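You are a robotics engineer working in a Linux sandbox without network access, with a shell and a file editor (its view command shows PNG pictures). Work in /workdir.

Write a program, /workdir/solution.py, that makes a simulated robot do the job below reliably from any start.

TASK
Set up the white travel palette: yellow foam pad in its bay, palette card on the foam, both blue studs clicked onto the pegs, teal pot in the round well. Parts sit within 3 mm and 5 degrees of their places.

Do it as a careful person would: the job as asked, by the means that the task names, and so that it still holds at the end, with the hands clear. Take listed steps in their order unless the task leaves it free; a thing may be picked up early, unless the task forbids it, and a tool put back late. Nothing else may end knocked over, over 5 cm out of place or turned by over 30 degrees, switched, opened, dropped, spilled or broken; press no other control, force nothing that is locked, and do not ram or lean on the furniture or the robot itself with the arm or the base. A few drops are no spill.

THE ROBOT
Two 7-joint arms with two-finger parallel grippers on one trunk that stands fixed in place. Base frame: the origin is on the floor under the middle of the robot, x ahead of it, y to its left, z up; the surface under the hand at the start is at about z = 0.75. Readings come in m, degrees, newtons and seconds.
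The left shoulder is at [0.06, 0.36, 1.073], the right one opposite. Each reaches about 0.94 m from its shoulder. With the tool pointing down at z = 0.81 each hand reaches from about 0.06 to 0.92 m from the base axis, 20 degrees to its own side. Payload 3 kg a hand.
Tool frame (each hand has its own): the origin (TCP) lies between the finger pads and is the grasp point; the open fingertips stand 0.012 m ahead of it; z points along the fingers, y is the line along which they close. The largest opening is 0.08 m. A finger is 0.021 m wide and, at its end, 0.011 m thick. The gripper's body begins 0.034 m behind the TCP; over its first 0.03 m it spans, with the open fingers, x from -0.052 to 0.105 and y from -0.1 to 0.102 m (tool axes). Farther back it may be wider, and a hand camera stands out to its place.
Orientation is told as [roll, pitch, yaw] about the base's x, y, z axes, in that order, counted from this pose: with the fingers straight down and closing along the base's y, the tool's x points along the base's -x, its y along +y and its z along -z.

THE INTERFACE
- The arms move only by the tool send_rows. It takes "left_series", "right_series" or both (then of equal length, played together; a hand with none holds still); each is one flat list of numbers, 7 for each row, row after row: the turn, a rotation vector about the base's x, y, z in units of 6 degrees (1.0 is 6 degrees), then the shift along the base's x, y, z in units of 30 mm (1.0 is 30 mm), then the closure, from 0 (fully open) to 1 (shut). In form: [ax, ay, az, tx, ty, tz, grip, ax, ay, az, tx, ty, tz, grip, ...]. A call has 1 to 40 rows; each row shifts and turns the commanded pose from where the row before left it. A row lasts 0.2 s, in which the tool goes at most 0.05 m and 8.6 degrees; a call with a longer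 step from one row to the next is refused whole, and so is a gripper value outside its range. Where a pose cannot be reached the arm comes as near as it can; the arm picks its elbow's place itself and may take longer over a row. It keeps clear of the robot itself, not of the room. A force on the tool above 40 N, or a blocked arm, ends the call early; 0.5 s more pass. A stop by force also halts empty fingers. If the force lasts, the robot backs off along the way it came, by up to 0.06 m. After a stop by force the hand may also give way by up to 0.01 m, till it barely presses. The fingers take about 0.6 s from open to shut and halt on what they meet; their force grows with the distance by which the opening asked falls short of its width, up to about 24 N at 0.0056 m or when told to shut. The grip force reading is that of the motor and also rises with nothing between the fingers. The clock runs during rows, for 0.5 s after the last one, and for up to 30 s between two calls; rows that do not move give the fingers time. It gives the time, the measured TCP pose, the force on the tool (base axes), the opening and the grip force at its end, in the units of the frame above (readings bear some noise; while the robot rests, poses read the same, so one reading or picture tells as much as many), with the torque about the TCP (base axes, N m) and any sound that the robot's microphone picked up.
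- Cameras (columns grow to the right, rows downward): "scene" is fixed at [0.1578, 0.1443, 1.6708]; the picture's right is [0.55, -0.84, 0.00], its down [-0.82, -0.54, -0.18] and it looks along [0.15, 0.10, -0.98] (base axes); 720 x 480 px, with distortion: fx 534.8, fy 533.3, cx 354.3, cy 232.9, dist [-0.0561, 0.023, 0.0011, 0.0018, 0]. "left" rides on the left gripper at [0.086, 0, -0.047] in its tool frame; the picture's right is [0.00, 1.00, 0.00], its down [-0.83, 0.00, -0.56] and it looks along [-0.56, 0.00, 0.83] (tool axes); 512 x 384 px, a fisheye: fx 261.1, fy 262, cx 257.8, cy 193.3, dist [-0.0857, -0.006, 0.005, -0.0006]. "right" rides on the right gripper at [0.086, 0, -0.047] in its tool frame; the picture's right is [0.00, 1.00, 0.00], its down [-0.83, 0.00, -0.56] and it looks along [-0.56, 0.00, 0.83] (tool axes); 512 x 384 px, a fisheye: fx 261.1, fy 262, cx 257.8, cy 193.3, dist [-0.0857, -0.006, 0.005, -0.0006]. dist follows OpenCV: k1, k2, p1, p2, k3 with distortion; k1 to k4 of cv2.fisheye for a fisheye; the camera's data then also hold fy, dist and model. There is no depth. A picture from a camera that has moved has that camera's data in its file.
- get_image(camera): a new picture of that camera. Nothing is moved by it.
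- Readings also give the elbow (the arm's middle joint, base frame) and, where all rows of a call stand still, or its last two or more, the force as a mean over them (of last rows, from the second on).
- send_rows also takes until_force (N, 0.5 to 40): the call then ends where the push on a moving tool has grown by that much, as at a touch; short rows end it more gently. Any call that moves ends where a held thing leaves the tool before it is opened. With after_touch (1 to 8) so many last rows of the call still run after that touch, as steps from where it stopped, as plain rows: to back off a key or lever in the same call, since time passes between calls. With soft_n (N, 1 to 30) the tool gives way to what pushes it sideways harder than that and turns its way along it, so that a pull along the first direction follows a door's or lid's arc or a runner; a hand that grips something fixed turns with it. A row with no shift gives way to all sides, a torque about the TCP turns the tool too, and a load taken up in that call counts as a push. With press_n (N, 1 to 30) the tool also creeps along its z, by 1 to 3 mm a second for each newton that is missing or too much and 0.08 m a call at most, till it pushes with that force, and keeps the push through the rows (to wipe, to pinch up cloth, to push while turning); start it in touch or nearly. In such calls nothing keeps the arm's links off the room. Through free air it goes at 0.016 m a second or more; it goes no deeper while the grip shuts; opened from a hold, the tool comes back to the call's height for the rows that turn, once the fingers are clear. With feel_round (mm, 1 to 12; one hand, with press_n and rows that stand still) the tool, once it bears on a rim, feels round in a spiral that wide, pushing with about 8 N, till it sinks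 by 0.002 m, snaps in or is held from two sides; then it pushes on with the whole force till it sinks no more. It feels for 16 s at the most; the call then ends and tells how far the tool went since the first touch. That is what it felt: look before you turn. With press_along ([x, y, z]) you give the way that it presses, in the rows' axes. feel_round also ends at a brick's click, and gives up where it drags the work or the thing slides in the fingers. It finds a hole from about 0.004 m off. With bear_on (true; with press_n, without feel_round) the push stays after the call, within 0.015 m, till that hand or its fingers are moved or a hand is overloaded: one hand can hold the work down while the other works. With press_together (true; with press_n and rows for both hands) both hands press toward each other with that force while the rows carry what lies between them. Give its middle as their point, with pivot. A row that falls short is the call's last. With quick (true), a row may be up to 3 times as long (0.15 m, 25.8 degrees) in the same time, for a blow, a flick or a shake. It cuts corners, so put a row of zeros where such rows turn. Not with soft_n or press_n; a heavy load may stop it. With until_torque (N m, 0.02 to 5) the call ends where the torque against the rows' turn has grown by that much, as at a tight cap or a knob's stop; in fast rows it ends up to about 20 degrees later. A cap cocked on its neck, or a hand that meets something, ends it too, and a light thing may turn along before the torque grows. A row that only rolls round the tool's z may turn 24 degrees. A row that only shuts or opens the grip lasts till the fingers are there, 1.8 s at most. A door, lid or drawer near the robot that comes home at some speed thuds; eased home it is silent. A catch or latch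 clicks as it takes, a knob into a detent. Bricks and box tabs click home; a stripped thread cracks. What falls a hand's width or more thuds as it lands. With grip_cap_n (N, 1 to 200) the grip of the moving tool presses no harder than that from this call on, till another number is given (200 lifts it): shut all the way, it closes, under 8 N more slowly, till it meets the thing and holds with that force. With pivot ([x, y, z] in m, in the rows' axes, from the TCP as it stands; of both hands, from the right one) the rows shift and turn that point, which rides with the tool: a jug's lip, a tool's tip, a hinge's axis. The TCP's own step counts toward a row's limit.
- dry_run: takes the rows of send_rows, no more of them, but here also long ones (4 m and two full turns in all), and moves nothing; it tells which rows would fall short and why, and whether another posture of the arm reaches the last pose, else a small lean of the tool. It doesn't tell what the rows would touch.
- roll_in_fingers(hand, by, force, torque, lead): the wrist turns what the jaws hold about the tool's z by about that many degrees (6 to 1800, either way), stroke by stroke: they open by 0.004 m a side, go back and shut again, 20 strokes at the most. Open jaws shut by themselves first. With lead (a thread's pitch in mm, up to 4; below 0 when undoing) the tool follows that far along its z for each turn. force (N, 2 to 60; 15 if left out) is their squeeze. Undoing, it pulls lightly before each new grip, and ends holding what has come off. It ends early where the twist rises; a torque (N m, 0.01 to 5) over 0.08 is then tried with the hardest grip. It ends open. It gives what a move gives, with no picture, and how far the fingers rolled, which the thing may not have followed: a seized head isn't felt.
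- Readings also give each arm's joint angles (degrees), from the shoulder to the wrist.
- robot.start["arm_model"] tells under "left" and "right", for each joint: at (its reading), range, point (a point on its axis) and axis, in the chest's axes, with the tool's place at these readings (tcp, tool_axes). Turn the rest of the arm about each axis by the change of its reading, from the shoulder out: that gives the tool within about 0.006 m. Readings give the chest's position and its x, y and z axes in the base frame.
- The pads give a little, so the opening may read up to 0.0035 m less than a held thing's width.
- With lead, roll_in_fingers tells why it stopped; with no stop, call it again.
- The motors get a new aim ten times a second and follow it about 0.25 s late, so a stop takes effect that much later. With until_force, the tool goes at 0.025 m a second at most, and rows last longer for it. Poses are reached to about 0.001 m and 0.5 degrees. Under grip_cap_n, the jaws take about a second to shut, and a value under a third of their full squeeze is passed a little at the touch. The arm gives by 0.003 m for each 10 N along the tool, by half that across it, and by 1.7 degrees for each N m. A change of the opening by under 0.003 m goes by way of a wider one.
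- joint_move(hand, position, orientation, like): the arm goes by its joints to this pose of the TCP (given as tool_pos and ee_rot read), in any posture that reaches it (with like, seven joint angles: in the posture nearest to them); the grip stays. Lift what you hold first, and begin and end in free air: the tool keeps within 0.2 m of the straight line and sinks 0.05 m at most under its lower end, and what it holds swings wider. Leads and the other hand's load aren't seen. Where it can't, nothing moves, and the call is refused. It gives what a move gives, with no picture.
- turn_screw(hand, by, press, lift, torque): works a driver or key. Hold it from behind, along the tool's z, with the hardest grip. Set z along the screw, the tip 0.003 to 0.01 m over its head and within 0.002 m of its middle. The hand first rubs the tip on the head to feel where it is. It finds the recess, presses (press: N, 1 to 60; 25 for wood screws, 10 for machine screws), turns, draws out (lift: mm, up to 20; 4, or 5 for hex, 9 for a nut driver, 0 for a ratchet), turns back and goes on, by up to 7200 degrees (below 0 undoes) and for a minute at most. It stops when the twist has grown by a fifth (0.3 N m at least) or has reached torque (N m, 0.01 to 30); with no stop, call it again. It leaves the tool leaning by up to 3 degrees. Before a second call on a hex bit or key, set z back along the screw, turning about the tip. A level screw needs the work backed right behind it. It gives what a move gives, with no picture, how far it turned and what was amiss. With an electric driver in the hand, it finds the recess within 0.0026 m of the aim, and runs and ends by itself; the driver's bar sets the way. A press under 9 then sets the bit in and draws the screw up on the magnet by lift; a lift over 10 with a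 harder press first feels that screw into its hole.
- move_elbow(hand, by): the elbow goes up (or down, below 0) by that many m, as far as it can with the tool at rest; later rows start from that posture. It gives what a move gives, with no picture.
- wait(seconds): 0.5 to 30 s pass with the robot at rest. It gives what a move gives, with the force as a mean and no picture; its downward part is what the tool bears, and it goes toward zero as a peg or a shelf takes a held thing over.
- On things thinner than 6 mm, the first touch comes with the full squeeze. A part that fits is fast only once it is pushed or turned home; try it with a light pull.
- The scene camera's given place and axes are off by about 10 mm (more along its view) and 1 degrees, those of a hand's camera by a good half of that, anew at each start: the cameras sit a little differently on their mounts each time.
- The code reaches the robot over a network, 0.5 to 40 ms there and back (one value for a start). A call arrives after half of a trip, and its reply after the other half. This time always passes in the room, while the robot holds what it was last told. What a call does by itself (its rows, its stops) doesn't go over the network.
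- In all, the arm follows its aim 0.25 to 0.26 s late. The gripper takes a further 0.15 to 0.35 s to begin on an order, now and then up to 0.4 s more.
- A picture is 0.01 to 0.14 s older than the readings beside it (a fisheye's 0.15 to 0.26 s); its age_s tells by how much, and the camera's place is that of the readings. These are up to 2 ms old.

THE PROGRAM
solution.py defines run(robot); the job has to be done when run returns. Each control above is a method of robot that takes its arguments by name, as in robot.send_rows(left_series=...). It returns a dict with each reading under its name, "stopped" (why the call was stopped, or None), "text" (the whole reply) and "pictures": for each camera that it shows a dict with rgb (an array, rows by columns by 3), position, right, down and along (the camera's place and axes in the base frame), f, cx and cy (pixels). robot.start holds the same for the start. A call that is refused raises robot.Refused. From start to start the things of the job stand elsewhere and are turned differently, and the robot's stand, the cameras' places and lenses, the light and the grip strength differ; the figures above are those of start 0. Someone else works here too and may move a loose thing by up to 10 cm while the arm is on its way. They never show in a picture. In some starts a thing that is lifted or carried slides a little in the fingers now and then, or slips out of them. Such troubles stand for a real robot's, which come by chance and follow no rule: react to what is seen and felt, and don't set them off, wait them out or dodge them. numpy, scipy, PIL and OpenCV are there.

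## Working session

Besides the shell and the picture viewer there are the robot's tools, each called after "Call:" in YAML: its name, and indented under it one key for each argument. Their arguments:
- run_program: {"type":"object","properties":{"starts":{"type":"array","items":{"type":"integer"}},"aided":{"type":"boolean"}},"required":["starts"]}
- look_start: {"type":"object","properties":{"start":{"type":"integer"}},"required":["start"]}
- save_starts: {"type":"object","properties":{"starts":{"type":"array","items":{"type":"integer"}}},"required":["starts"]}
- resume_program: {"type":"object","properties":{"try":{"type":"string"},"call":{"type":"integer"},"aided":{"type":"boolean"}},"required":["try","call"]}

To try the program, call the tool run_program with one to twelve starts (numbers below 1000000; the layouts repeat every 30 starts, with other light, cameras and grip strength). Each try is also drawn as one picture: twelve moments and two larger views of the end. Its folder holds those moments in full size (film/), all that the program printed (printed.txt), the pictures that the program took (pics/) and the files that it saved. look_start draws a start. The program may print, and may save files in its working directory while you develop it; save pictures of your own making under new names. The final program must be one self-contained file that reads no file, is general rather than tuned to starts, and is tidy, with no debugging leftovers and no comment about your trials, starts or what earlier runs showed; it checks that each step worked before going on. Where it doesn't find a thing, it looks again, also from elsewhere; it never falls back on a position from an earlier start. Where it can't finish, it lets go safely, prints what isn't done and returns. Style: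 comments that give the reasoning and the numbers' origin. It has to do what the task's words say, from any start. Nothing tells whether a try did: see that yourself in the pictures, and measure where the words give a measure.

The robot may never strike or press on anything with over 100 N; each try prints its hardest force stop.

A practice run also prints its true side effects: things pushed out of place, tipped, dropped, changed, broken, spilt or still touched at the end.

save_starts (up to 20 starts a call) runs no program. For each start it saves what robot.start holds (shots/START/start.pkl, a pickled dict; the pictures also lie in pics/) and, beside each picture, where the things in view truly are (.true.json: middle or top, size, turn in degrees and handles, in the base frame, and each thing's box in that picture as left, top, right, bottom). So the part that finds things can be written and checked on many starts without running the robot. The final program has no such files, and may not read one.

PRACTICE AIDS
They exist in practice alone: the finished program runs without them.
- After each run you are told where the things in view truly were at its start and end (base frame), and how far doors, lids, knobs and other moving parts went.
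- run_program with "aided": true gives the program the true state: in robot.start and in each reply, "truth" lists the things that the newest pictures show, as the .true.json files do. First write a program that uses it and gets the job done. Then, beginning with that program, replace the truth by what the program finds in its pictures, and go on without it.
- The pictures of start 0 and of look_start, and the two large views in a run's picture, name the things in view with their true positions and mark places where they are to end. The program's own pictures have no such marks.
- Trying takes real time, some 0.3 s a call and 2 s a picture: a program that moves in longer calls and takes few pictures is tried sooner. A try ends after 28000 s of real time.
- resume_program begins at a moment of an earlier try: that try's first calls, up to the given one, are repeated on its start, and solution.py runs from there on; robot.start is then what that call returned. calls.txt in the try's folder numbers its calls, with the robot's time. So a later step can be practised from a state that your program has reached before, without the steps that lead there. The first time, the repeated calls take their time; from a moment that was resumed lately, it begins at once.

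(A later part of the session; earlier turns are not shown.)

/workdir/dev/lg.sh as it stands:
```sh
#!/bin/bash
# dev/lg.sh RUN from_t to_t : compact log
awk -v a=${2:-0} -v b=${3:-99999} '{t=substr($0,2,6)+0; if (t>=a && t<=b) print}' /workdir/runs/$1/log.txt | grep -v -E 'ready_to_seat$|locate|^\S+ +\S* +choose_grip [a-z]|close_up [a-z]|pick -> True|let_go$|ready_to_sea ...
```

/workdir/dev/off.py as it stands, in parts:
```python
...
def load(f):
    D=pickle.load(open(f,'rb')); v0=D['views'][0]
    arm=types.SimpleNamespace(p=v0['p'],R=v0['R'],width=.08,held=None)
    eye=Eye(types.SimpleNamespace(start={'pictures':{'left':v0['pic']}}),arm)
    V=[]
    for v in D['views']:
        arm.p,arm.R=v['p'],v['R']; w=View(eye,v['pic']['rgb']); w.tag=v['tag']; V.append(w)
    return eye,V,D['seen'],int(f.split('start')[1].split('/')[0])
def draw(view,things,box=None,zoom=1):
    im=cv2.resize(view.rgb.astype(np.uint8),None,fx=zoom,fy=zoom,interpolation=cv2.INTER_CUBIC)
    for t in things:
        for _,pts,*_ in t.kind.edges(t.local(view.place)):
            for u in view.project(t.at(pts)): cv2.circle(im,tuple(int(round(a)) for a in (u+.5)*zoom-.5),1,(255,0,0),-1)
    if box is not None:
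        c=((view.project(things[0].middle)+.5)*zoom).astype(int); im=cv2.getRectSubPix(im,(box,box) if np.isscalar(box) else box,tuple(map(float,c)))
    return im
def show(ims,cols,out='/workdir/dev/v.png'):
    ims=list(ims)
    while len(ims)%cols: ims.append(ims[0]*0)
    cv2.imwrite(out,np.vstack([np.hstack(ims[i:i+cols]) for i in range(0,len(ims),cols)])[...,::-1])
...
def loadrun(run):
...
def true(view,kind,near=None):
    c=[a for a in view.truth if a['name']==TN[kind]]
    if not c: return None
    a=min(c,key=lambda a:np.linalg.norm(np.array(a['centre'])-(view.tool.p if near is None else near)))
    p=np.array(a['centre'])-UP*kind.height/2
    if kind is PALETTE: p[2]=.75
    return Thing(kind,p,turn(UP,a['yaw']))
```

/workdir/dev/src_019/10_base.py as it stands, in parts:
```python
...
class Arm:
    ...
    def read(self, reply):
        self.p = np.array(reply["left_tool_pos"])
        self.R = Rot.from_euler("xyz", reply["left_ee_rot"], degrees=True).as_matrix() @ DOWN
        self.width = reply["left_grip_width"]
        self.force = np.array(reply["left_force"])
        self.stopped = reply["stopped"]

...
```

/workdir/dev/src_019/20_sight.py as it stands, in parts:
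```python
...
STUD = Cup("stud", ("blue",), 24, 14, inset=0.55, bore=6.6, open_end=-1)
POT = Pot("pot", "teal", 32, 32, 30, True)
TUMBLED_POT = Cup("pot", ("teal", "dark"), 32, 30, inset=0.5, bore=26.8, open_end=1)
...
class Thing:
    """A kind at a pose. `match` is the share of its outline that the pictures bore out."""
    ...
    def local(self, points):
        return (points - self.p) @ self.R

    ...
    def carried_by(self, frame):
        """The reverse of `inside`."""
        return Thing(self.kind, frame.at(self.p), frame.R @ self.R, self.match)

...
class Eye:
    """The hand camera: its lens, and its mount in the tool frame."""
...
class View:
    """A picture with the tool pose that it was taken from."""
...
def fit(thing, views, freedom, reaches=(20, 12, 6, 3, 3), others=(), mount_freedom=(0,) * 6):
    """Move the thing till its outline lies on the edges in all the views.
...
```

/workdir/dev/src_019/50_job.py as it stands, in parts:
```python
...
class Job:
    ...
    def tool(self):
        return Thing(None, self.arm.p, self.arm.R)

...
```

View /workdir/dev/v.png

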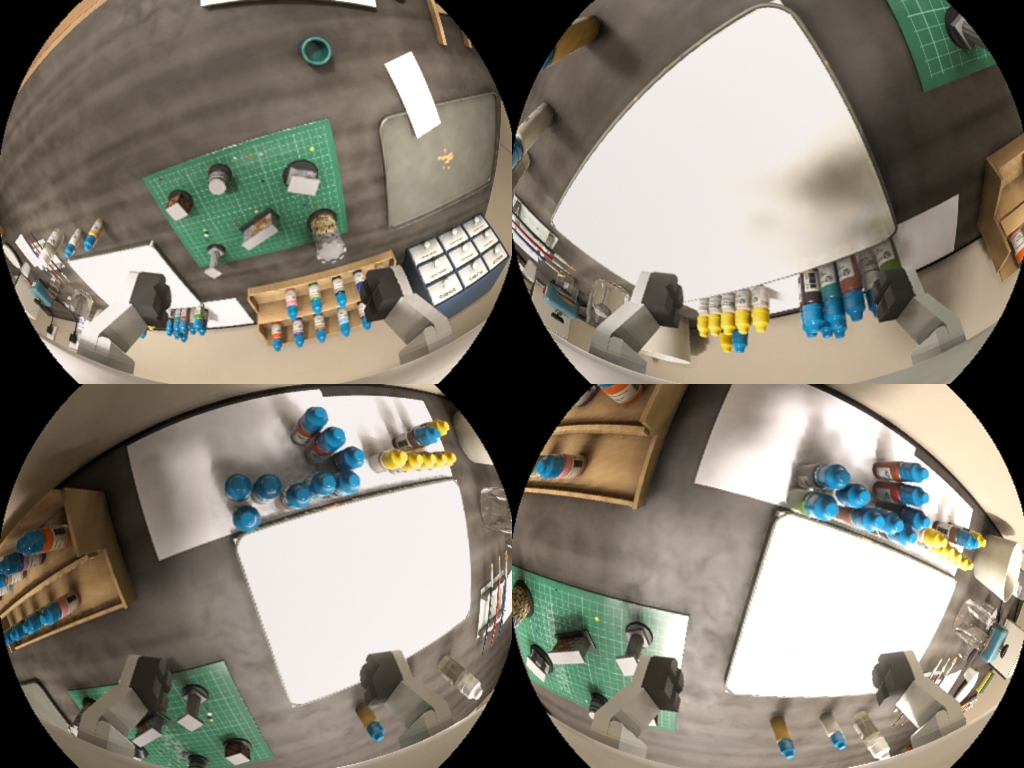

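View /workdir/runs/019_start119/film/02_15s.png

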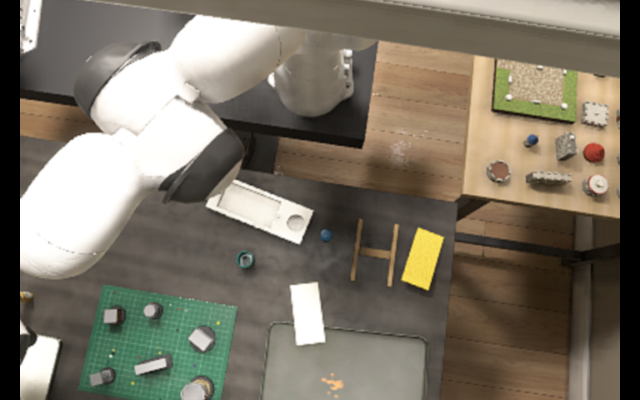

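```bash
cd /workdir && awk '{t=substr($0,2,6)+0; if (t>=516 && t<=640) print}' runs/019_start90/log.txt | sed -E 's/ +/ /g' | grep -v -E 'pictures|survey|pad rest|lid\[|cutting' | cut -c1-190 | head -70
```

```text
[ 516.6] fit palette[339. 152.2 750.2] y94.6 p0.0 r0.0 m0.99 ERR[ 0. 0.2 -3.6] -0.4
[ 516.6] fit stud[335.8 194. 764. ] y94.6 p0.0 r0.0 m0.94 ERR[-0.2 0. -1. ] 0.0
[ 516.6] fit stud[346. 65.4 764.1] y94.6 p0.0 r0.0 m0.89 ERR[ 0. -0.6 -0.9] 0.0
[ 516.6] seated {'stud on the in': [-0.2, -0.1, 0.0], 'stud on the ou': [-0.2, -0.0, 0.0], 'card on the fo': [0.0, 0.0, 0.0], 'foam pad in it': [0.3, 0.6, 0.0]}
[ 516.6] === checkpoint call 282
[ 516.6] advance pot in the well
[ 516.6] close_up pot[471.3 168.4 751.6] y0.2 p4.3 r-6.5 m0.78 ERR[ 0.2 -0.9 0.5] 0.0
[ 526.2] close_up -> pot[470.3 168.4 752.2] y0.2 p3.3 r-6.6 m0.77 ERR[-0.6 -0.9 1.1] 0.0
[ 526.2] choose_grip pot[470.3 168.4 752.2] y0.2 p3.3 r-6.6 m0.77 ERR[-0.6 -0.9 1.1] 0.0
[ 526.2] choose_grip -> (tool[468.8 171.4 777.1] yaw -64 lean 8.0 st 0.354, 44.0)
[ 526.2] pick pot[470.3 168.4 752.2] y0.2 p3.3 r-6.6 m0.77 ERR[-0.6 -0.9 1.1] 0.0 tool[468.8 171.4 777.1] yaw -64 lean 8.0 st 0.354 44.0
[ 528.2] jaws 44.0 -> 43.6 at [495. 181.9 857.1] [-1. -0.9 -0.1]
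[ 531.9] picture 84
[ 531.9] fit pot[470.8 168.5 752.2] y0.2 p3.3 r-6.6 m0.71 ERR[-0. -0.8 1.1] 0.0
[ 531.9] reach_down pot[470.3 168.4 752.2] y0.2 p3.3 r-6.6 m0.77 ERR[-0.6 -0.9 1.1] 0.0 tool[468.8 171.4 777.1] yaw -64 lean 8.0 st 0.354 44.0
[ 534.0] settle True [467.9 173.6 795.1] [ 0.2 -0.1 -0.3] [0.27 0.13 0.01]
[ 538.0] settle True [469.3 171.9 776.8] [ 0.5 0.5 -0.3] [-0.22 -0. -0.11]
[ 539.8] jaws 0 -> 31.8 at [469.1 172.8 776.8] [-0.4 -0.8 0.6]
[ 541.1] picture 85
[ 541.1] fit pot[469.5 167.6 771.8] y-63.7 p7.0 r-0.1 m0.69 ERR[-0.3 0.2 0.7] 0.0
[ 541.1] held [-1. 0. 25.] [-0.6 0. ] w 31.8
[ 541.1] ready_to_seat
[ 541.1] ready_to_seat -> True
[ 541.1] seat pot in the well
[ 541.1] hover pot[332.7 230.6 756.2] y-70.4 p0.0 r0.0 m0.00 ERR[-136.3 61.6 -14.8] 0.0
[ 541.1] carry tool[332.3 231.8 781.2] yaw -70 lean 0.6 st 0.227
[ 541.1] height 799 via [array([410., 241.])]
[ 544.8] picture 86
[ 544.8] fit pot[362.7 231.5 772.8] y-69.2 p0.1 r0.0 m0.41 ERR[-0.3 -1.5 -0.2] 0.0
[ 544.8] held [-1. 0. 25.] [-0.6 -0. ] w 31.8
[ 544.8] palette_stays
[ 544.8] palette_stays -> True
[ 544.8] hover -> True
[ 544.8] push_in tool[332.3 231.8 781.2] yaw -70 lean 0.6 st 0.227
[ 551.6] settle False [336. 232.3 792.2] [3.7 0.5 0.5] [-0.58 -0.32 0.7 ]
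[ 552.9] * stopped in row 4 (left hand): the force on the tool changed by as much [335.8 231.8 789. ] [-1. -0.2 0.5] w 31.8
[ 552.9] push_in -> False
[ 553.6] push_in tool[331.8 233.1 781.2] yaw -70 lean 0.6 st 0.226
[ 556.5] settle False [336.1 232.7 790.2] [ 4.3 -0.4 -1.5] [-0.58 -0.32 0.7 ]
[ 557.5] * stopped in row 2 (left hand): the force on the tool changed by as much [335.7 232.4 789.5] [-0.4 -0.5 0. ] w 31.8
[ 557.5] push_in -> False
[ 558.4] push_in tool[332.7 230.5 781.2] yaw -70 lean 0.6 st 0.228
[ 562.1] * stopped in row 2 (left hand): the arm was blocked (arm near the robot' [335. 232.3 790.3] [-0.4 -1.1 -0.4] w 31.8
[ 562.1] settle False [335. 232.3 790.3] [ 2.3 1.8 -1.4] [-0.58 -0.32 0.7 ]
[ 563.4] * stopped in row 4 (left hand): the force on the tool changed by as much [334.7 232.5 788.3] [-0.4 -0.6 -0.6] w 31.8
[ 563.4] push_in -> False
[ 564.3] push_in tool[333.6 232.3 781.2] yaw -70 lean 0.6 st 0.228
[ 565.0] * stopped in row 1 (left hand): the arm was blocked (arm near the robot' [334.8 232.4 788.3] [-0.4 0. 0.2] w 31.8
[ 565.7] * stopped in row 2 (left hand): the arm was blocked (arm near the robot' [334.8 232.4 788.3] [-0.4 0.3 -0.3] w 31.8
[ 565.7] settle False [334.8 232.4 788.3] [ 1.2 0.1 -3.4] [-0.61 -0.22 0.7 ]
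[ 566.9] * stopped in row 4 (left hand): the force on the tool changed by as much [334.4 231.6 786. ] [-0.6 0.1 -0.3] w 31.8
[ 566.9] push_in -> False
[ 567.8] push_in tool[330.9 231.3 781.2] yaw -70 lean 0.6 st 0.226
[ 569.0] * stopped in row 4 (left hand): the arm was blocked (arm near the robot' [335. 231.8 786.8] [-0.2 -0.5 -0.4] w 31.8
[ 571.7] settle False [335. 231.8 786.8] [ 4.1 0.5 -4.9] [-0.58 -0.32 0.7 ]
[ 572.8] * stopped in row 3 (left hand): the force on the tool changed by as much [335.2 231.7 785.7] [-1.7 -0.4 -0.1] w 31.8
[ 572.8] push_in -> False
[ 573.7] push_in tool[331.3 234.5 781.2] yaw -70 lean 0.6 st 0.225
[ 577.6] settle False [335.2 231.8 785.7] [ 3.9 -2.7 -6. ] [-0.61 -0.22 0.7 ]
[ 578.5] * stopped in row 2 (left hand): the force on the tool changed by as much [335.6 231.2 786. ] [-0.1 -0.8 -0.2] w 31.8
[ 578.5] push_in -> False
[ 579.3] push_in tool[333.2 229.2 781.2] yaw -70 lean 0.6 st 0.229
[ 583.1] settle False [336.1 231.7 785.9] [ 2.9 2.5 -5.8] [-0.61 -0.22 0.7 ]
[ 584.6] * stopped in row 5 (left hand): the force on the tool changed by as much [335.7 230.9 781.1] [-1. 0.7 0. ] w 31.8
[ 584.6] push_in -> True
[ 584.6] let_go
[ 585.7] jaws 40.0 -> 40.2 at [336.3 230. 781.1] [-0.2 0.7 -0.4]
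[ 587.9] seat -> True
[ 587.9] inspect
[ 590.0] fit palette[340.3 151.3 750.2] y93.7 p0.0 r0.0 m0.98 ERR[-0.7 -0.7 -3.6] -0.3
```

```bash
cd /workdir && dev/lg.sh 019_start115 492 590 | cut -c1-150 | head -50; dev/lg.sh 019_start116 543 600 | cut -c1-150 | head -24
```

```text
[492.9] pictures 81 .. 83
[492.9] fit palette[576.9 231. 750.1] y-88.2 m1.00 ERR[-0.1 0. -3.7] -0.2
[492.9] fit stud[578.4 189.1 764.4] y-88.2 m0.86 ERR[0.4 0.1 -0.6] 0.0
[492.9] fit stud[574.3 317.4 764.7] y-88.2 m0.99 ERR[0.3 0.4 -0.3] 0.0
[492.9] seated {'stud on the in': [-0.2, 0.2, 0.0], 'stud on the ou': [0.4, 0.1, 0.0], 'card on the fo': [0.1, 0.0, 0.0], 'foam pad in it': [-0.4, 0.1
[492.9] === checkpoint call 272
[492.9] advance pot in the well
[502.8] pictures 84 .. 86
[502.8] close_up -> pot[737.9 158.7 750.1] y-0.1 m0.86 ERR[-0.1 -0.3 0.1] 0.0
[502.8] choose_grip -> (tool[737.9 158.7 776.1] yaw -60 lean 0.0 st 0.625, 44.0)
[508.8] picture 87
[508.8] fit pot[738.4 158.5 750.1] y-0.1 m0.74 ERR[0.4 -0.5 0.1] 0.0
[508.8] reach_down pot[737.9 158.7 750.1] y-0.1 m0.86 ERR[-0.1 -0.3 0.1] 0.0 tool[737.9 158.7 776.1] yaw -60 lean 0.0 st 0.625 44.0
[512.2] settle True [737.6 158.3 794.4] [-0.3 -0.4 -0.2] [0.15 -0.26 0.1 ]
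[518.5] settle True [738. 158.8 775.9] [0.1 0.1 -0.2] [0.15 -0.26 0.1 ]
[520.2] jaws 0 -> 31.8 at [737.9 158.8 775.8] [0.1 0. -0.8]
[521.5] picture 88
[521.5] fit pot[739.7 155.3 767.1] y-59.9 p0.9 r0.3 m0.52 ERR[1.5 -3.5 -0.9] 0.0
[521.5] held [-3.7 -0. 25.7] [-0. 0.] w 31.8
[521.5] seat pot in the well
[521.5] hover pot[579.3 152.3 756.1] y-58.2 m0.00 ERR[-158.7 -6.7 -11.9] 0.0
[521.5] carry tool[577.4 155.5 781.8] yaw -58 lean 0.0 st 0.475
[521.5] height 800 via []
[524.5] picture 89
[524.5] fit pot[579.8 147.8 772.1] y-58.2 p2.3 r0.0 m0.39 ERR[3.5 -5.6 -1.9] 0.0
[524.5] held [-3.7 0. 25.7] [-0. 0.] w 31.8
[524.5] palette_stays
[524.5] palette_stays -> True
[524.5] hover -> True
[524.5] push_in tool[577.4 155.5 781.8] yaw -58 lean 0.0 st 0.475
[529.5] settle True [576.9 155.6 792.4] [-0.5 0.1 0.1] [0.12 0.19 -0.17]
[530.6] * touch [577.4 156. 790.7] [-0.2 0.9 0. ] w 31.8
[530.6] push_in -> False
[531.5] push_in tool[576.6 156.7 781.8] yaw -58 lean 0.0 st 0.474
[541.2] settle True [576.9 156.8 792.2] [0.3 0.1 -0.1] [-0.19 0.12 -0.07]
[542.3] * touch [577. 156.8 790.4] [-0.7 0.3 -0.2] w 31.8
[542.3] push_in -> False
[543.2] push_in tool[578.1 154.3 781.8] yaw -58 lean 0.0 st 0.476
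[546.5] settle True [578. 154.6 792.4] [-0.1 0.3 0.1] [-0.05 0.09 -0.07]
[548.2] * touch [578.2 153.7 787.3] [1.7 -2. 0.4] w 31.8
[548.2] push_in -> False
[549.2] push_in tool[578.5 156.2 781.8] yaw -58 lean 0.0 st 0.476
[549.9] settle True [578.5 156. 792.6] [-0. -0.2 0.3] [-0.19 0.12 -0.07]
[551.4] * touch [579.3 155.2 789.5] [-0.1 -0.7 0.3] w 31.8
[551.4] push_in -> False
[552.3] push_in tool[576.2 154.7 781.8] yaw -58 lean 0.0 st 0.474
[556.9] settle True [576.4 155. 792.2] [0.2 0.3 -0.1] [-0.19 0.12 -0.07]
[558.4] * touch [576.5 154.4 789.7] [2.2 -1.7 0.7] w 31.8
[558.4] push_in -> False
[559.3] push_in tool[575.9 157.8 781.8] yaw -58 lean 0.0 st 0.473
[543.0] pictures 77 .. 79
[543.0] fit palette[633.4 202.2 750.1] y-91.7 m0.99 ERR[0.4 0.2 -3.7] 0.3
[543.0] fit stud[632.3 160.2 764.3] y-91.7 m0.88 ERR[0.3 0.2 -0.7] 0.0
[543.0] fit stud[636.2 288.5 765.1] y-91.7 m0.98 ERR[0.2 0.5 0.1] 0.0
[543.0] seated {'stud on the in': [-0.1, 0.1, 0.0], 'stud on the ou': [0.5, 0.2, 0.0], 'card on the fo': [0.0, -0.1, 0.0], 'foam pad in it': [-0.7, 0.
[543.0] === checkpoint call 259
[543.0] advance pot in the well
[553.4] pictures 80 .. 82
[553.4] close_up -> pot[704.9 13.7 750.1] y-0.0 m0.86 ERR[-0.1 0.7 0.1] 0.0
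[553.4] choose_grip -> (tool[704.9 13.7 776.1] yaw -75 lean 0.0 st 0.650, 44.0)
[559.5] picture 83
[559.5] fit pot[705.2 13.7 750.1] y-0.0 m0.82 ERR[0.2 0.7 0.1] 0.0
[559.5] reach_down pot[704.9 13.7 750.1] y-0.0 m0.86 ERR[-0.1 0.7 0.1] 0.0 tool[704.9 13.7 776.1] yaw -75 lean 0.0 st 0.650 44.0
[561.7] settle True [705.1 13.8 795. ] [0.2 0.1 0.4] [-0.24 0.14 -0. ]
[564.2] settle True [705.3 13.7 775.4] [0.4 -0. -0.7] [-0.24 0.14 -0. ]
[565.8] jaws 0 -> 30.8 at [705.3 13.7 775.4] [0.3 1.2 0.1]
[567.1] picture 84
[567.1] fit pot[705.3 11.6 767.7] y-75.0 p-0.8 r-0.3 m0.65 ERR[0.4 -1.6 0.7] 0.0
[567.1] held [-1.7 -0. 25.3] [-0.2 -0. ] w 30.8
[567.1] seat pot in the well
[567.1] hover pot[631.1 123.6 756.1] y-76.7 m0.00 ERR[-73.9 110.6 -10.9] 0.0
[567.1] carry tool[630.7 125.3 781.4] yaw -77 lean 0.2 st 0.535
[567.1] height 799 via [array([633., 55.])]
[570.3] picture 85
```

```bash
cd /workdir && cat > dev/u2.py <<'E'
exec(open('/workdir/dev/off.py').read())
ims=[]
for run,ii in (('019_start115',(88,89)),('019_start116',(84,85)),('019_start90',(85,86))):
    V=loadrun(run)
    for i in ii:
        v=V[i]; t=true(v,POT); ims.append(draw(v,[t],box=(330,330),zoom=2))
show(ims,3)
E
python3 dev/u2.py
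```

```text
(no output)
```

View /workdir/dev/v.png

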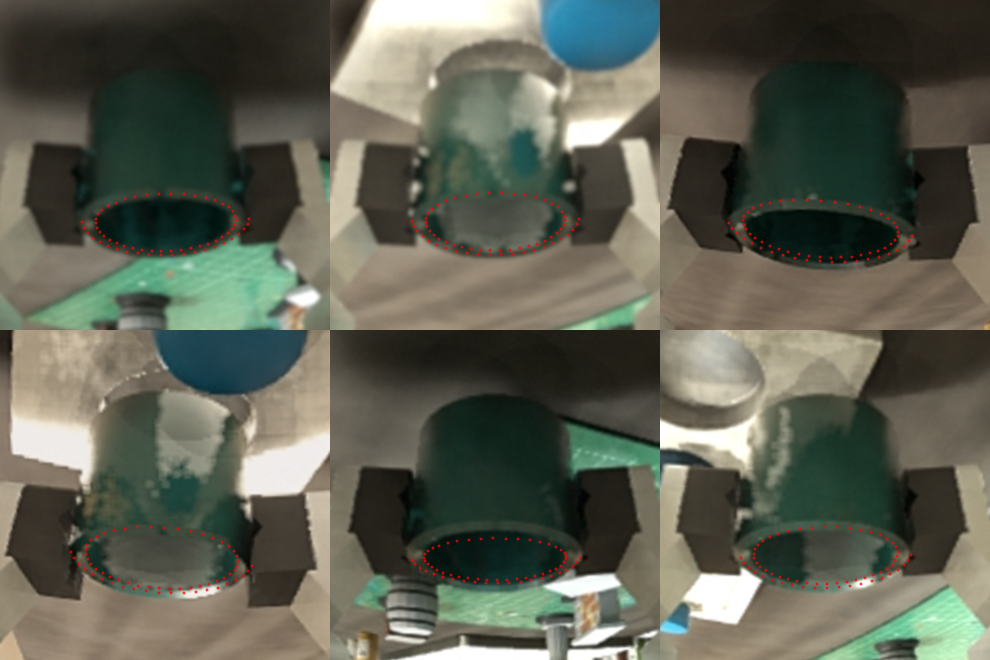

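```bash
cd /workdir && dev/lg.sh 019_start116 570 770 | grep -v -E 'pad rest|lid\[|cutting|pictures|survey' | cut -c1-130 | head -70; cat > dev/u3.py <<'E'
exec(open('/workdir/dev/off.py').read())
import os
for f in sorted(glob.glob('/workdir/runs/01[5-9]*/data.pkl')+glob.glob('/workdir/runs/0[2-9]*/data.pkl')):
    D=pickle.load(open(f,'rb'))['views']; out=[]
    for i,v in enumerate(D):
        if v['held'] and v['held'][0]=='pot' and abs(v['held'][2][2,2])>.9:
            a=[a for a in v['truth'] if a['name']=='teal water pot']
            if a:
                c=(np.array(a[0]['centre'])-v['p'])@v['R']; m=v['held'][1]+v['held'][2][:,2]*.015
                out.append(f"{i}:w{v['width']*1000:.1f} t{a[0]['tilt']} true{(c*1000).round(1)} prior{(m*1000).round(1)}")
    if out: print(f.split('/')[3],' | '.join(out[:2]))
E
python3 dev/u3.py | sed -E 's/ +/ /g'
```

```text
[570.3] picture 85
[570.3] fit pot[629.1 124. 769.5] y-76.8 p-0.1 r0.1 m0.44 ERR[0.1 -1. 0.5] 0.0
[570.3] held [-1.7 -0. 25.3] [-0.2 0. ] w 30.8
[570.3] palette_stays
[570.3] palette_stays -> True
[570.3] hover -> True
[570.3] push_in tool[630.7 125.3 781.4] yaw -77 lean 0.2 st 0.535
[574.2] settle True [630.9 125.3 791.8] [0.2 0. -0.1] [0.22 -0.05 -0.1 ]
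[575.5] * touch [630.2 124.5 790.3] [1.1 -2.9 -0.8] w 30.8
[575.5] push_in -> False
[576.5] push_in tool[630.4 126.7 781.4] yaw -77 lean 0.2 st 0.534
[578.1] * touch [630.3 125.1 792.8] [0.3 0.3 -0.1] w 30.8
[584.5] settle True [629.8 126.9 792.1] [-0.6 0.2 0.2] [-0.07 -0.12 0.1 ]
[586.3] * touch [630. 126.5 786. ] [-0.1 -0.5 0.2] w 30.8
[586.3] push_in -> False
[587.2] push_in tool[631. 123.9 781.4] yaw -77 lean 0.2 st 0.536
[588.4] * touch [630.7 125.1 792.7] [-0.3 0.7 0.5] w 30.8
[589.9] settle True [631.3 124. 792.1] [0.3 0.1 0.2] [0.12 -0.07 0.1 ]
[591.1] * touch [631.2 124.7 791.1] [0.1 1.9 0.6] w 30.8
[591.1] push_in -> False
[592.0] push_in tool[632. 125.6 781.4] yaw -77 lean 0.2 st 0.536
[593.8] * touch [631.9 126.5 791.3] [-1.1 -0.3 -0.2] w 30.8
[598.3] settle True [632.3 125.9 792.3] [0.3 0.3 0.4] [-0.1 -0.02 -0. ]
[599.6] * touch [631.6 125.9 790.1] [0.6 0.1 0.4] w 30.8
[599.6] push_in -> False
[600.5] push_in tool[629.3 125. 781.4] yaw -77 lean 0.2 st 0.534
[603.2] settle True [629.4 124.6 791.7] [0.1 -0.4 -0.2] [0.02 -0.1 -0. ]
[604.5] * touch [629.8 125.2 789.5] [1.9 1.8 -0.5] w 30.8
[604.5] push_in -> False
[605.5] push_in tool[630. 128. 781.4] yaw -77 lean 0.2 st 0.533
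[608.1] settle True [630.4 127.8 792. ] [0.4 -0.2 0.1] [0.15 0.24 -0. ]
[609.4] * touch [630. 127.8 790. ] [-0.4 -1.9 -0.2] w 30.8
[609.4] push_in -> False
[610.4] push_in tool[631.3 122.6 781.4] yaw -77 lean 0.2 st 0.536
[611.9] * touch [630.9 124.1 793.1] [-0.5 0.1 -0.7] w 30.8
[613.0] * touch [631. 124.3 792.9] [-0.1 0.3 -0.5] w 30.8
[613.0] settle False [631. 124.3 792.9] [-0.3 1.7 1. ] [0.15 0.24 -0. ]
[614.2] * touch [630.7 125.1 791.2] [-0.9 2.2 0.3] w 30.8
[614.2] push_in -> False
[615.2] seat -> False
[615.2] set_down
[615.2] carry tool[714.1 201.6 775.4] yaw -60 lean 0.2 st 0.591
[615.2] height 799 via [array([712., 88.])]
[618.7] lower
[621.6] * touch [715.2 200.2 780. ] [-0.1 -0.4 0.2] w 30.8
[621.6] lower -> 4.5
[621.6] carry tool[714.1 126.6 775.4] yaw -60 lean 0.2 st 0.612
[621.6] height 795 via []
[624.1] lower
[626.4] * touch [714. 125.7 782.1] [-0.2 -0.5 0.9] w 30.7
[626.4] lower -> 6.6
[626.4] carry tool[729.1 306.6 775.4] yaw -60 lean 0.2 st 0.589
[626.4] height 795 via []
[629.8] lower
[631.8] * touch [729.6 306.1 785.9] [-0.4 -0.2 -0.3] w 30.7
[631.8] lower -> 10.4
[631.8] carry tool[774.1 171.6 775.4] yaw -60 lean 0.2 st 0.656
[631.8] height 795 via []
[634.6] lower
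[636.6] * touch [773.8 170.5 785.8] [-0.2 0.5 0.6] w 30.7
[636.6] lower -> 10.3
[636.6] carry tool[639.5 51.7 775.4] yaw -75 lean 0.2 st 0.575
[636.6] height 795 via [array([736., 75.])]
[640.2] lower
[641.5] * touch [638.8 51.9 790. ] [0. 0.1 0. ] w 30.8
[641.5] lower -> 14.5
[641.5] carry tool[789.1 246.6 775.4] yaw -60 lean 0.2 st 0.655
[641.5] height 795 via [array([740., 99.])]
[645.5] lower
[647.1] * touch [788.5 246.5 790.4] [-0.5 0.5 1.1] w 30.8Traceback (most recent call last):
  File "/workdir/dev/u3.py", line 6, in <module>
    if v['held'] and v['held'][0]=='pot' and abs(v['held'][2][2,2])>.9:
       ~^^^^^^^^
KeyError: 'held'
```

```bash
cd /workdir && sed -i "s/if v\['held'\] and/if v.get('held') and/" dev/u3.py && python3 dev/u3.py | sed -E 's/ +/ /g; s/\[ /[/g; s/\. / /g'; dev/lg.sh 019_start116 647 770 | grep -v -E 'pad rest|lid\[|cutting|pictures|survey|carry|height' | cut -c1-130 | head -30
```

```text
016_start60 111:w31.0 t7 true[-1.8 -0.6 8.6] prior[-0.3 -0 11 ] | 112:w31.0 t1 true[-1.3 -0.5 9.1] prior[-1.3 -0.6 8.2]
016_start62 51:w31.2 t0 true[0.8 0.2 11.6] prior[0.2 0 10.8] | 52:w31.2 t1 true[0.1 -0.4 11.5] prior[-1.1 -0.4 10.6]
016_start63 59:w31.6 t0 true[1.4 -0.1 12.3] prior[1.3 -0 12.1] | 60:w31.6 t0 true[1 0.1 12.3] prior[1.3 -0 12.1]
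016_start65 86:w30.9 t0 true[-1 0.1 11.1] prior[-0.7 0 11.1] | 100:w30.9 t0 true[0.5 -0.4 11.9] prior[0.3 -0 11.5]
017_start44 176:w31.5 t0 true[0.3 0.3 11.3] prior[0.3 0 10.9]
017_start68 199:w31.7 t0 true[0.7 -0.2 11.2] prior[0 0 10.8]
018_start20 76:w31.8 t0 true[-0.3 -0.3 10.7] prior[-0.8 0 11.2] | 106:w31.9 t0 true[1.1 0.1 11.2] prior[0.6 0 11.6]
019_start103 82:w31.3 t0 true[-0.8 0.1 9.4] prior[-0.5 0 10.6] | 83:w31.3 t0 true[-0.5 -0.2 10.1] prior[-2.9 0 10.6]
019_start106 132:w31.9 t0 true[0.4 0.6 10.1] prior[0.6 0 10.4] | 133:w31.6 t0 true[0.5 0.3 10.1] prior[0.6 0 10.4]
019_start115 88:w31.8 t0 true[0.1 0.5 10.3] prior[-0.1 0 10.7] | 89:w31.8 t0 true[-0.2 0.1 10.6] prior[-3.7 -0 10.7]
019_start116 84:w30.8 t0 true[-0.1 -0.1 11.1] prior[0.2 0 10.3] | 85:w30.8 t1 true[0.2 0.2 14.7] prior[-1.8 -0 10.3]
019_start90 85:w31.8 t7 true[-0.7 -0.2 9.9] prior[-1.2 0 10 ] | 86:w31.8 t0 true[-0.8 0.3 9.9] prior[-1.2 0 10 ]
019_start91 82:w30.9 t0 true[0.1 -0.4 10.6] prior[0 0 10.2] | 83:w30.9 t0 true[-0.5 -0.2 10.8] prior[0 0 10.2]
019_start93 62:w31.5 t0 true[1.2 0.7 10.9] prior[0.7 0 11.4] | 63:w31.5 t0 true[0.6 -0.3 11 ] prior[0.7 -0 11.4]
019_start97 71:w31.5 t0 true[0.5 -0.1 11.3] prior[0.1 0 10.8] | 72:w31.5 t0 true[0.3 -0.1 11 ] prior[0.1 -0 10.8]
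[647.1] * touch [788.5 246.5 790.4] [-0.5 0.5 1.1] w 30.8
[647.1] lower -> 14.9
[650.3] lower
[651.8] * touch [743.3 66.4 790. ] [0.6 -0.6 0.1] w 30.8
[651.8] lower -> 14.5
[655.3] lower
[656.7] * touch [818.2 306.4 790. ] [-0.2 0.4 -0.2] w 30.8
[656.7] lower -> 14.5
[661.2] lower
[662.8] * touch [637.7 -23.2 789.9] [-0.7 -0.5 -0.1] w 30.8
[662.8] lower -> 14.5
[668.0] lower
[669.9] * touch [788.2 397. 789.8] [0.3 0.5 0.4] w 30.8
[669.9] lower -> 14.4
[672.8] lower
[674.2] * touch [728.5 472. 789.8] [0.5 0. -0.1] w 30.8
[674.2] lower -> 14.3
[676.5] lower
[678.1] * touch [802.6 473. 789.8] [0.4 0.9 0.8] w 30.8
[678.1] lower -> 14.3
[678.1] lower
[679.4] * touch [802.7 473. 789.8] [0.4 -0.6 0.5] w 30.8
[679.4] lower -> 14.3
[683.2] !! Lost in advance 
[685.3] search
[695.7] fit palette[632.7 205.5 750.1] y-92.1 m0.98 ERR[-0.3 -0.5 -3.7] -0.1
[695.7] fit stud[631.2 163.2 764.2] y-92.1 m0.85 ERR[0.2 -0.8 -0.8] 0.0
[695.7] fit stud[636. 291.9 765. ] y-92.1 m0.94 ERR[0. -0.1 0. ] 0.0
[695.7] seated {'stud on the in': [0.2, 0.2, 0.0], 'stud on the ou': [0.3, 0.1, 0.0], 'card on the fo': [0.0, -0.1, 0.0], 'foam pa
[712.6] pot[801.3 470.8 749.8] y-0.1 p-2.6 r-4.9 m0.78 ERR[-1.1 -0.9 -0.2] 0.0
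```

```bash
cd /workdir && cat > dev/u4.py <<'E'
exec(open('/workdir/dev/off.py').read())
import os,pickle
# collect all in-hand pictures of round parts
S=[]
for f in sorted(glob.glob('/workdir/runs/01[5-9]*/data.pkl')+glob.glob('/workdir/runs/0[2-9]*/data.pkl')):
    run=f.split('/')[3]
    D=pickle.load(open(f,'rb'))['views']
    if not D or 'held' not in D[0]: continue
    keep=[i for i,v in enumerate(D) if v.get('held') and v['held'][0] in('pot','stud') and v['held'][2][2,2]<-.95]
    for i in keep:
        first=i
        while first-1 in keep: first-=1
        v=dict(D[i]); v['run']=run; v['i']=i; v['prior']=D[first]['held']; S.append(v)
pickle.dump(S,open('/workdir/dev/inhand.pkl','wb')); print(len(S))
E
python3 dev/u4.py; cat > dev/u5.py <<'E'
exec(open('/workdir/dev/off.py').read())
S=pickle.load(open('/workdir/dev/inhand.pkl','rb'))
def mkview(v):
    arm=types.SimpleNamespace(p=v['p'],R=v['R'],width=v['width'],held=None)
    eye=Eye(types.SimpleNamespace(start={'pictures':{'left':v['pic']}}),arm); eye.mount=Thing(None,*v['mount']); eye.cast=v['cast']
    w=View(eye,v['pic']['rgb']); w.truth=v['truth']; return w
if __name__=='__main__':
  for name,kinds in (('pot',(POT,TUMBLED_POT)),('stud',(STUD,))):
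    rows=[]
    for v in S:
        if v['held'][0]!=name: continue
        w=mkview(v); t=true(w,kinds[0])
        if t is None: continue
        tr=w.tool.local(t.middle)*1000; pr=Thing(kinds[0],*v['prior'][1:]); row=[*tr,*(pr.middle*1000-tr)[[0,2]]]
        for k in kinds:
            for fr in ((0,0,5,0,0,0),(1,0,5,0,0,0)):
                f=fit(Thing(k,pr.p,pr.R).carried_by(w.tool),[w],fr); e=w.tool.local(f.middle)*1000-tr
                row+=[e[0],e[2],f.match]
        rows.append(row)
        if abs(row[4])>1.5 or abs(row[3])>1.2 or abs(row[6])>1.5: print(name,v['run'],v['i'],np.round(row,1))
    r=np.array(rows); print(name,len(r),'mean',r.mean(0)); print('   sd',r.std(0)); print('   min',r.min(0))
E
python3 dev/u5.py | sed -E 's/ +/ /g'
```

```text
165
pot 016_start60 111 [-1.8 -0.6 8.6 1.5 2.4 1.5 1. 0.4 1.3 0.7 0.3 1.4 -2.4 0.4 2.5 -2.8 0.5]
pot 016_start60 112 [-1.3 -0.5 9.1 1. 1.9 1. -1. 0.3 0.7 -0.9 0.2 1. -2.8 0.4 1.5 -3.1 0.5]
pot 016_start60 121 [-0.2 0.1 10.8 0.5 0.1 0.5 -2.6 0.3 0.2 -2. 0.4 0.5 -2.1 0.3 0.6 -2. 0.3]
pot 016_start62 51 [ 0.8 0.2 11.6 -0.6 -0.8 -0.6 -1.9 0.5 -1.2 -1.5 0.6 -0.6 -2.2 0.5 -1.1 -1.7 0.5]
pot 016_start62 52 [ 0.1 -0.4 11.5 0.1 -0.7 0.1 -1.8 0.4 -0.6 -1.4 0.4 0.1 -1.8 0.3 -0.9 -1.5 0.4]
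pot 016_start62 53 [ 0.5 -0.1 10.9 -0.3 -0.1 -0.3 -2.1 0.6 -0.6 -1.8 0.6 -0.3 -1.9 0.5 -1.2 -1.6 0.6]
pot 016_start62 54 [-0.5 0.1 11.3 0.7 -0.5 0.7 -1.5 0.6 0.1 -1.1 0.7 0.7 -1.5 0.4 0.1 -1.1 0.5]
pot 016_start62 55 [ 0.4 0. 11.7 -0.2 -0.9 -0.2 -1.9 0.8 -0.8 -1.5 0.8 -0.2 -1.9 0.5 -0.7 -1.6 0.5]
pot 016_start62 56 [ 0.9 0.1 11.3 -0.7 -0.5 -0.7 -2. 0.3 -1.3 -1.1 0.5 -0.7 -2.3 0.5 -1.5 -1.3 0.5]
pot 016_start62 57 [ 0.2 -0.5 11.1 -0. -0.3 -0. -2.2 0.6 -0. -2.2 0.6 -0. -1.9 0.5 -0.2 -1.8 0.5]
pot 016_start62 58 [ 0.2 -0.5 11.5 -0. -0.7 -0. -1.7 0.6 -0.7 -1.3 0.7 -0. -1.7 0.4 -0.7 -1.3 0.5]
pot 016_start62 59 [-0. 0.3 11.5 0.2 -0.7 0.2 -1.7 0.7 -0.5 -1.3 0.8 0.2 -1.7 0.4 -0.3 -1.4 0.5]
pot 016_start63 61 [ 1.3 -0.1 12.5 -0. -0.4 -0.2 -2.1 0.5 -0.2 -1.3 0.5 -0.2 -2.2 0.5 -0.2 -2.2 0.4]
pot 019_start106 133 [ 0.5 0.3 10.1 0.1 0.3 0.1 -2.1 0.4 0.3 -2.1 0.3 0.1 -1.6 0.4 0.5 -1.8 0.4]
pot 019_start115 89 [-0.2 0.1 10.6 0.1 0.1 0.1 -1.9 0.4 0.2 -2. 0.4 0.1 -1.7 0.5 1.6 -2.4 0.5]
pot 019_start116 84 [-0.1 -0.1 11.1 0.3 -0.8 0.3 -1.7 0.6 -1. -1. 0.6 0.3 -1.8 0.6 0.1 -1.7 0.6]
pot 019_start116 85 [ 0.2 0.2 14.7 -0.1 -4.4 -0. -0.9 0.4 -1.1 -0.5 0.4 -0. -0.9 0.4 -1. -0.4 0.4]
pot 019_start91 83 [-0.5 -0.2 10.8 0.5 -0.6 0.5 -2.1 0.4 0.6 -2.2 0.3 0.5 -2.1 0.4 1.4 -2.5 0.4]
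pot 019_start97 72 [ 0.3 -0.1 11. -0.2 -0.2 -0.2 -2. 0.3 -0.2 -2. 0.3 -0.2 -1.4 0.5 1.3 -2.5 0.6]
pot 51 mean [ 0.25 -0.05 11.16 -0. -0.07 -0.03 -1.14 0.52 -0.44 -0.88 0.53 -0.03 -1.33 0.45 0.11 -1.38 0.48]
 sd [0.8 0.34 1. 0.41 0.88 0.42 0.69 0.14 0.68 0.67 0.14 0.41 0.65 0.07 0.93 0.79 0.07]
 min [-1.8 -0.63 8.61 -0.69 -4.4 -0.69 -2.55 0.27 -2.2 -2.19 0.24 -0.69 -2.78 0.28 -1.51 -3.13 0.33]
stud 016_start60 59 [ 0.8 0.5 9.8 -0.5 -2.3 -0.5 -0.4 0.9 -0.5 -0.4 0.9]
stud 017_start20 215 [-3.1 0.4 11.3 -0.4 -0.4 -0. -1.7 0.9 -0.4 -1.5 0.9]
stud 017_start20 216 [-2.8 0.1 11.2 -0.7 -0.3 -0.3 -1.6 0.5 -1.8 -0.4 0.6]
stud 017_start20 260 [-0.5 -0.3 7.2 0.7 -0.4 0.7 -1.6 0.8 0.5 -1.5 0.8]
stud 017_start20 261 [-0.2 0.2 7.2 0.4 -0.4 0.4 -1.8 0.7 0.3 -1.8 0.7]
stud 017_start20 276 [-0.5 -0.1 7.7 -0.1 -0.3 -0.1 -1.7 0.6 -0.3 -1.5 0.7]
stud 017_start20 321 [-0.9 -0.1 7.3 0.6 0.2 0.6 -1.6 0.7 0.5 -1.5 0.7]
stud 017_start20 349 [ 0. 0.2 7.2 0.7 -0.4 0.7 -1.7 0.7 0.8 -1.7 0.7]
stud 017_start20 364 [-0.2 0. 8.2 0.1 -0.4 0.1 -1.7 0.7 0. -1.7 0.7]
stud 017_start20 409 [ 0.1 -0.2 7.6 0. -0.2 0. -1.6 0.6 -0.3 -1.4 0.6]
stud 019_start90 77 [ 0. -0.3 7.7 0.4 -0.5 0.4 4.4 0.2 -0.1 4.9 0.2]
stud 114 mean [-0.05 -0.05 7.51 0.01 0.03 0.02 -0.41 0.72 -0.34 -0.16 0.75]
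 sd [0.64 0.28 0.84 0.42 0.42 0.42 0.83 0.1 0.68 0.93 0.11]
 min [-3.09 -0.71 6.4 -0.82 -2.3 -0.82 -1.8 0.15 -2.09 -1.75 0.15]
```

```bash
cd /workdir && for a in "115 440 485" "91 430 475" "106 660 705" "90 420 455"; do set -- $a; echo == $1; dev/lg.sh 019_start$1 $2 $3 | grep -E 'held|push_in tool|touch|settle|hover stud|fit stud' | cut -c1-120 | tail -n +3 | head -18; done
```

```text
== 115
[454.3] settle True [736.2 264.6 765. ] [0.3 -0.1 0.4] [-0.22 -0.04 -0. ]
[456.9] fit stud[737.2 263. 767.4] y-52.5 p-0.3 r-0.1 m0.83 ERR[1.3 -2. -0.6] 0.0
[456.9] held [-1.8 0. 14.8] [-0.2 -0. ] w 23.0
[456.9] hover stud[578.8 188.8 765.1] y-57.9 m0.00 ERR[4.8 -128.2 0.1] 0.0
[460.4] fit stud[578. 185.7 784.6] y-57.8 p-0.8 r-0.1 m0.89 ERR[1.1 -2.4 -1.4] 0.0
[460.4] held [-1.8 0. 14.8] [-0.2 -0. ] w 23.0
[460.4] push_in tool[577.8 190.4 779.9] yaw -58 lean 0.2 st 0.464
[462.9] settle True [577.5 190.5 790.5] [-0.3 0.1 0.1] [-0.06 -0.28 0.13]
[464.5] * touch [578.3 191.3 787.5] [0.4 -0.8 1.1] w 23.0
[465.4] push_in tool[577. 191.6 779.9] yaw -58 lean 0.2 st 0.463
[471.4] settle True [577.3 191.4 790. ] [0.3 -0.2 -0.4] [-0.28 0.06 -0.07]
[473.0] * touch [577.8 192.2 787.5] [-0.5 0.1 0.3] w 23.0
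[473.9] push_in tool[578.5 189.2 779.9] yaw -58 lean 0.2 st 0.465
[475.8] settle True [578.2 189.2 790.5] [-0.3 0. 0.1] [-0.28 0.06 -0.07]
[478.4] * touch snap [578.5 188.8 779.8] [0.4 1.3 1.3] w 23.0
== 91
[441.1] settle True [663.4 40. 764.9] [0.4 0.3 0.4] [-0.05 -0.22 -0.1 ]
[443.7] fit stud[663.8 40.7 767.7] y-75.1 p-3.0 r0.1 m0.75 ERR[0.9 0.4 -0.3] 0.0
[443.7] held [-0.2 -0. 14.9] [-0.1 -0. ] w 22.7
[443.7] hover stud[700.6 246.7 765. ] y-58.5 m0.00 ERR[30.6 124.7 0. ] 0.0
[447.6] fit stud[700.5 243.6 784.5] y-58.1 p-0.0 r-0.2 m0.63 ERR[1.6 -1.4 -1.5] 0.0
[447.6] held [-2.4 -0. 14.9] [-0.1 -0. ] w 22.8
[447.6] push_in tool[699.3 248.8 779.9] yaw -59 lean 0.1 st 0.567
[453.7] settle True [699.5 249.3 790.3] [0.2 0.5 -0.1] [-0.31 -0.07 -0.08]
[455.5] * touch [699.4 249.5 787.2] [-0.1 0.3 0.1] w 22.8
[456.4] push_in tool[698.6 250. 779.9] yaw -59 lean 0.1 st 0.566
[457.3] settle True [698.5 249.7 790.4] [-0.1 -0.3 0. ] [-0.22 -0.02 -0.08]
[459.2] * touch [699.6 250.2 787.2] [0.6 1.1 0.7] w 22.8
[460.1] push_in tool[700.1 247.6 779.9] yaw -59 lean 0.1 st 0.568
[466.7] settle True [700.4 247.6 790.3] [0.3 0. -0.1] [0.26 0.16 0.02]
[469.6] * touch snap [699.7 247.1 779.8] [-0.2 -0.2 1. ] w 22.8
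== 106
[671.4] settle True [731.8 59. 764.8] [0.2 0.5 0.4] [0.09 0.04 0.2 ]
[674.0] fit stud[732.8 58.2 767.3] y-67.3 p-3.0 r0.1 m0.63 ERR[0.9 -1.1 -0.7] 0.0
[674.0] held [-0.5 0. 14.8] [0.1 -0. ] w 22.6
[674.0] hover stud[642.1 104.1 764.9] y-74.7 m0.00 ERR[-89.9 45.1 -3.1] 0.0
[676.5] fit stud[643. 101.7 785.6] y-74.4 p0.5 r-0.3 m0.85 ERR[1. -3.2 -1.4] 0.0
[676.5] held [-3.4 0. 14.8] [0.1 0. ] w 22.6
[676.5] push_in tool[641.2 107.4 779.7] yaw -75 lean 0.1 st 0.552
[679.9] settle True [641. 107.3 790.4] [-0.2 -0.1 0.2] [-0.19 -0.05 -0.23]
[681.6] * touch [641.5 107.1 787.1] [0.8 0.7 1.2] w 22.6
[682.6] push_in tool[640.8 108.8 779.7] yaw -75 lean 0.1 st 0.551
[691.4] settle True [641.3 108.5 790. ] [0.5 -0.3 -0.2] [0.19 0.05 -0.03]
[693.1] * touch [641.7 108.3 787.1] [-0.3 0.2 0.7] w 22.6
[694.1] push_in tool[641.5 106.1 779.7] yaw -75 lean 0.1 st 0.553
[697.9] settle True [641.5 106.4 789.9] [-0. 0.3 -0.3] [0.22 -0.04 -0.03]
[700.6] * touch snap [641.4 106. 779.5] [-0.3 -0.6 0.6] w 22.6
== 90
[432.2] settle True [444. 340. 764.7] [0.5 -0.5 0. ] [0.21 0.07 -0. ]
[434.8] fit stud[441.6 341.9 768.8] y-45.1 p-3.1 r0.1 m0.80 ERR[-1.1 0.6 0.8] 0.0
[434.8] held [0.7 -0. 14.5] [0.2 0. ] w 22.9
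[434.8] hover stud[347.1 64.9 765.2] y-85.2 m0.00 ERR[-77.9 -18.1 15.2] 0.0
[438.7] fit stud[347.7 67. 783.9] y-84.9 p-2.1 r-0.2 m0.87 ERR[-0.2 -1.3 -1.2] 0.0
[438.7] held [0.7 0. 14.5] [0.2 0. ] w 22.9
[438.7] push_in tool[347.2 64.2 779.7] yaw -85 lean 0.2 st 0.335
[444.6] settle True [346.8 64.1 790. ] [-0.4 -0.1 -0.2] [0.28 0.22 -0.11]
[446.3] * touch [347.4 62.3 787.1] [0.3 -0.4 0.7] w 22.9
[447.2] push_in tool[347.1 65.6 779.7] yaw -85 lean 0.2 st 0.334
[448.8] settle True [346.9 65.3 789.9] [-0.2 -0.3 -0.3] [-0.21 0.08 -0.11]
[451.7] * touch snap [346. 65.3 779.5] [-1.5 -0.1 1.5] w 22.9
```

```bash
cd /workdir && grep -h -i -o "arm near[^\"]*" -r runs/019_start90/calls.txt runs/019_start90/printed.txt | head -3; head -5 runs/019_start90/calls.txt; grep -l "arm near" runs/*/log.txt; dev/lg.sh 019_start90 585 640 | cut -c1-150 | head -30; grep -h -E "carry tool.* st 0\.2[0-4]|choose_grip -> .* st 0\.2[0-4]" runs/*/log.txt | sed -E 's/ +/ /g' | cut -c1-120 | head -20
```

```text
1 3.4 s send_rows
2 6.3 s send_rows
3 6.3 s get_image
4 9.7 s send_rows
5 9.7 s get_image
runs/019_start90/log.txt
[587.9] seat -> True
[590.0] pictures 87 .. 89
[590.0] fit palette[340.3 151.3 750.2] y93.7 m0.98 ERR[-0.7 -0.7 -3.6] -0.3
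[590.0] fit pot[335.2 230.6 757.5] y93.7 m0.33 ERR[-0.8 0.6 1.5] 0.0
[590.0] fit stud[337.8 192.1 764.3] y93.7 m0.46 ERR[-0.2 -1.9 -0.7] 0.0
[590.0] seated {'card on the fo': [0.0, 0.0, 0.0], 'foam pad in it': [0.3, 0.6, 0.0]}
[590.0] === checkpoint call 348
[590.0] advance stud on the outer peg
[590.0] !! Lost in advance 
[591.9] search
[594.1] pictures 90 .. 92
[594.1] fit palette[340.3 151.3 750.2] y93.7 m0.98 ERR[-0.7 -0.7 -3.6] -0.3
[594.1] fit pot[335.3 230.4 757.3] y93.7 m0.33 ERR[-0.7 0.4 1.3] 0.0
[594.1] fit stud[337.8 192. 764.3] y93.7 m0.46 ERR[-0.2 -2. -0.7] 0.0
[594.1] seated {'card on the fo': [0.0, 0.0, 0.0], 'foam pad in it': [0.3, 0.6, 0.0]}
[599.0] pictures 93 .. 98
[599.0] survey
[599.0] pot[266.4 285. 752.9] y0.4 p42.6 r-0.8 m0.31 ERR[-79.7 55.2 -7.1] 0.0
[607.6] pictures 99 .. 101
[607.6] fit palette[340.4 151.3 750.2] y93.7 m0.98 ERR[-0.6 -0.7 -3.6] -0.3
[607.6] fit pot[335.1 230.8 757.5] y93.7 m0.32 ERR[-0.9 0.8 1.5] 0.0
[607.6] fit stud[337.8 192. 764.3] y93.7 m0.46 ERR[-0.2 -2. -0.7] 0.0
[607.6] seated {'card on the fo': [0.0, 0.0, 0.0], 'foam pad in it': [0.3, 0.6, 0.0]}
[612.4] pictures 102 .. 107
[612.4] survey
[612.4] pot[264.7 283.7 750.9] y0.4 p43.8 r-0.8 m0.31 ERR[-81.7 53.9 -9.3] 0.0
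[621.7] pictures 108 .. 110
[621.7] fit palette[340.4 151.3 750.2] y93.7 m0.98 ERR[-0.6 -0.7 -3.6] -0.3
[621.7] fit pot[335.3 230.5 757.3] y93.7 m0.35 ERR[-0.7 0.5 1.3] 0.0
[621.7] fit stud[337.8 192. 764.3] y93.7 m0.46 ERR[-0.2 -2. -0.7] 0.0
[ 69.0] choose_grip -> (tool[338.5 434.5 770.2] yaw 5 lean 11.8 st 0.230, 61.0)
[ 625.1] carry tool[334.9 231.1 779.2] yaw -71 lean 6.1 st 0.244
[ 658.9] choose_grip -> (tool[334.6 230.6 781.8] yaw -70 lean 3.5 st 0.238, 44.0)
[ 674.4] carry tool[333.5 230.2 781.8] yaw -70 lean 0.1 st 0.229
[ 72.8] choose_grip -> (tool[338.9 434.3 770.4] yaw 5 lean 11.7 st 0.230, 61.0)
[ 493.8] carry tool[336. 193.5 779.4] yaw -86 lean 0.1 st 0.249
[ 541.1] carry tool[332.3 231.8 781.2] yaw -70 lean 0.6 st 0.227
```

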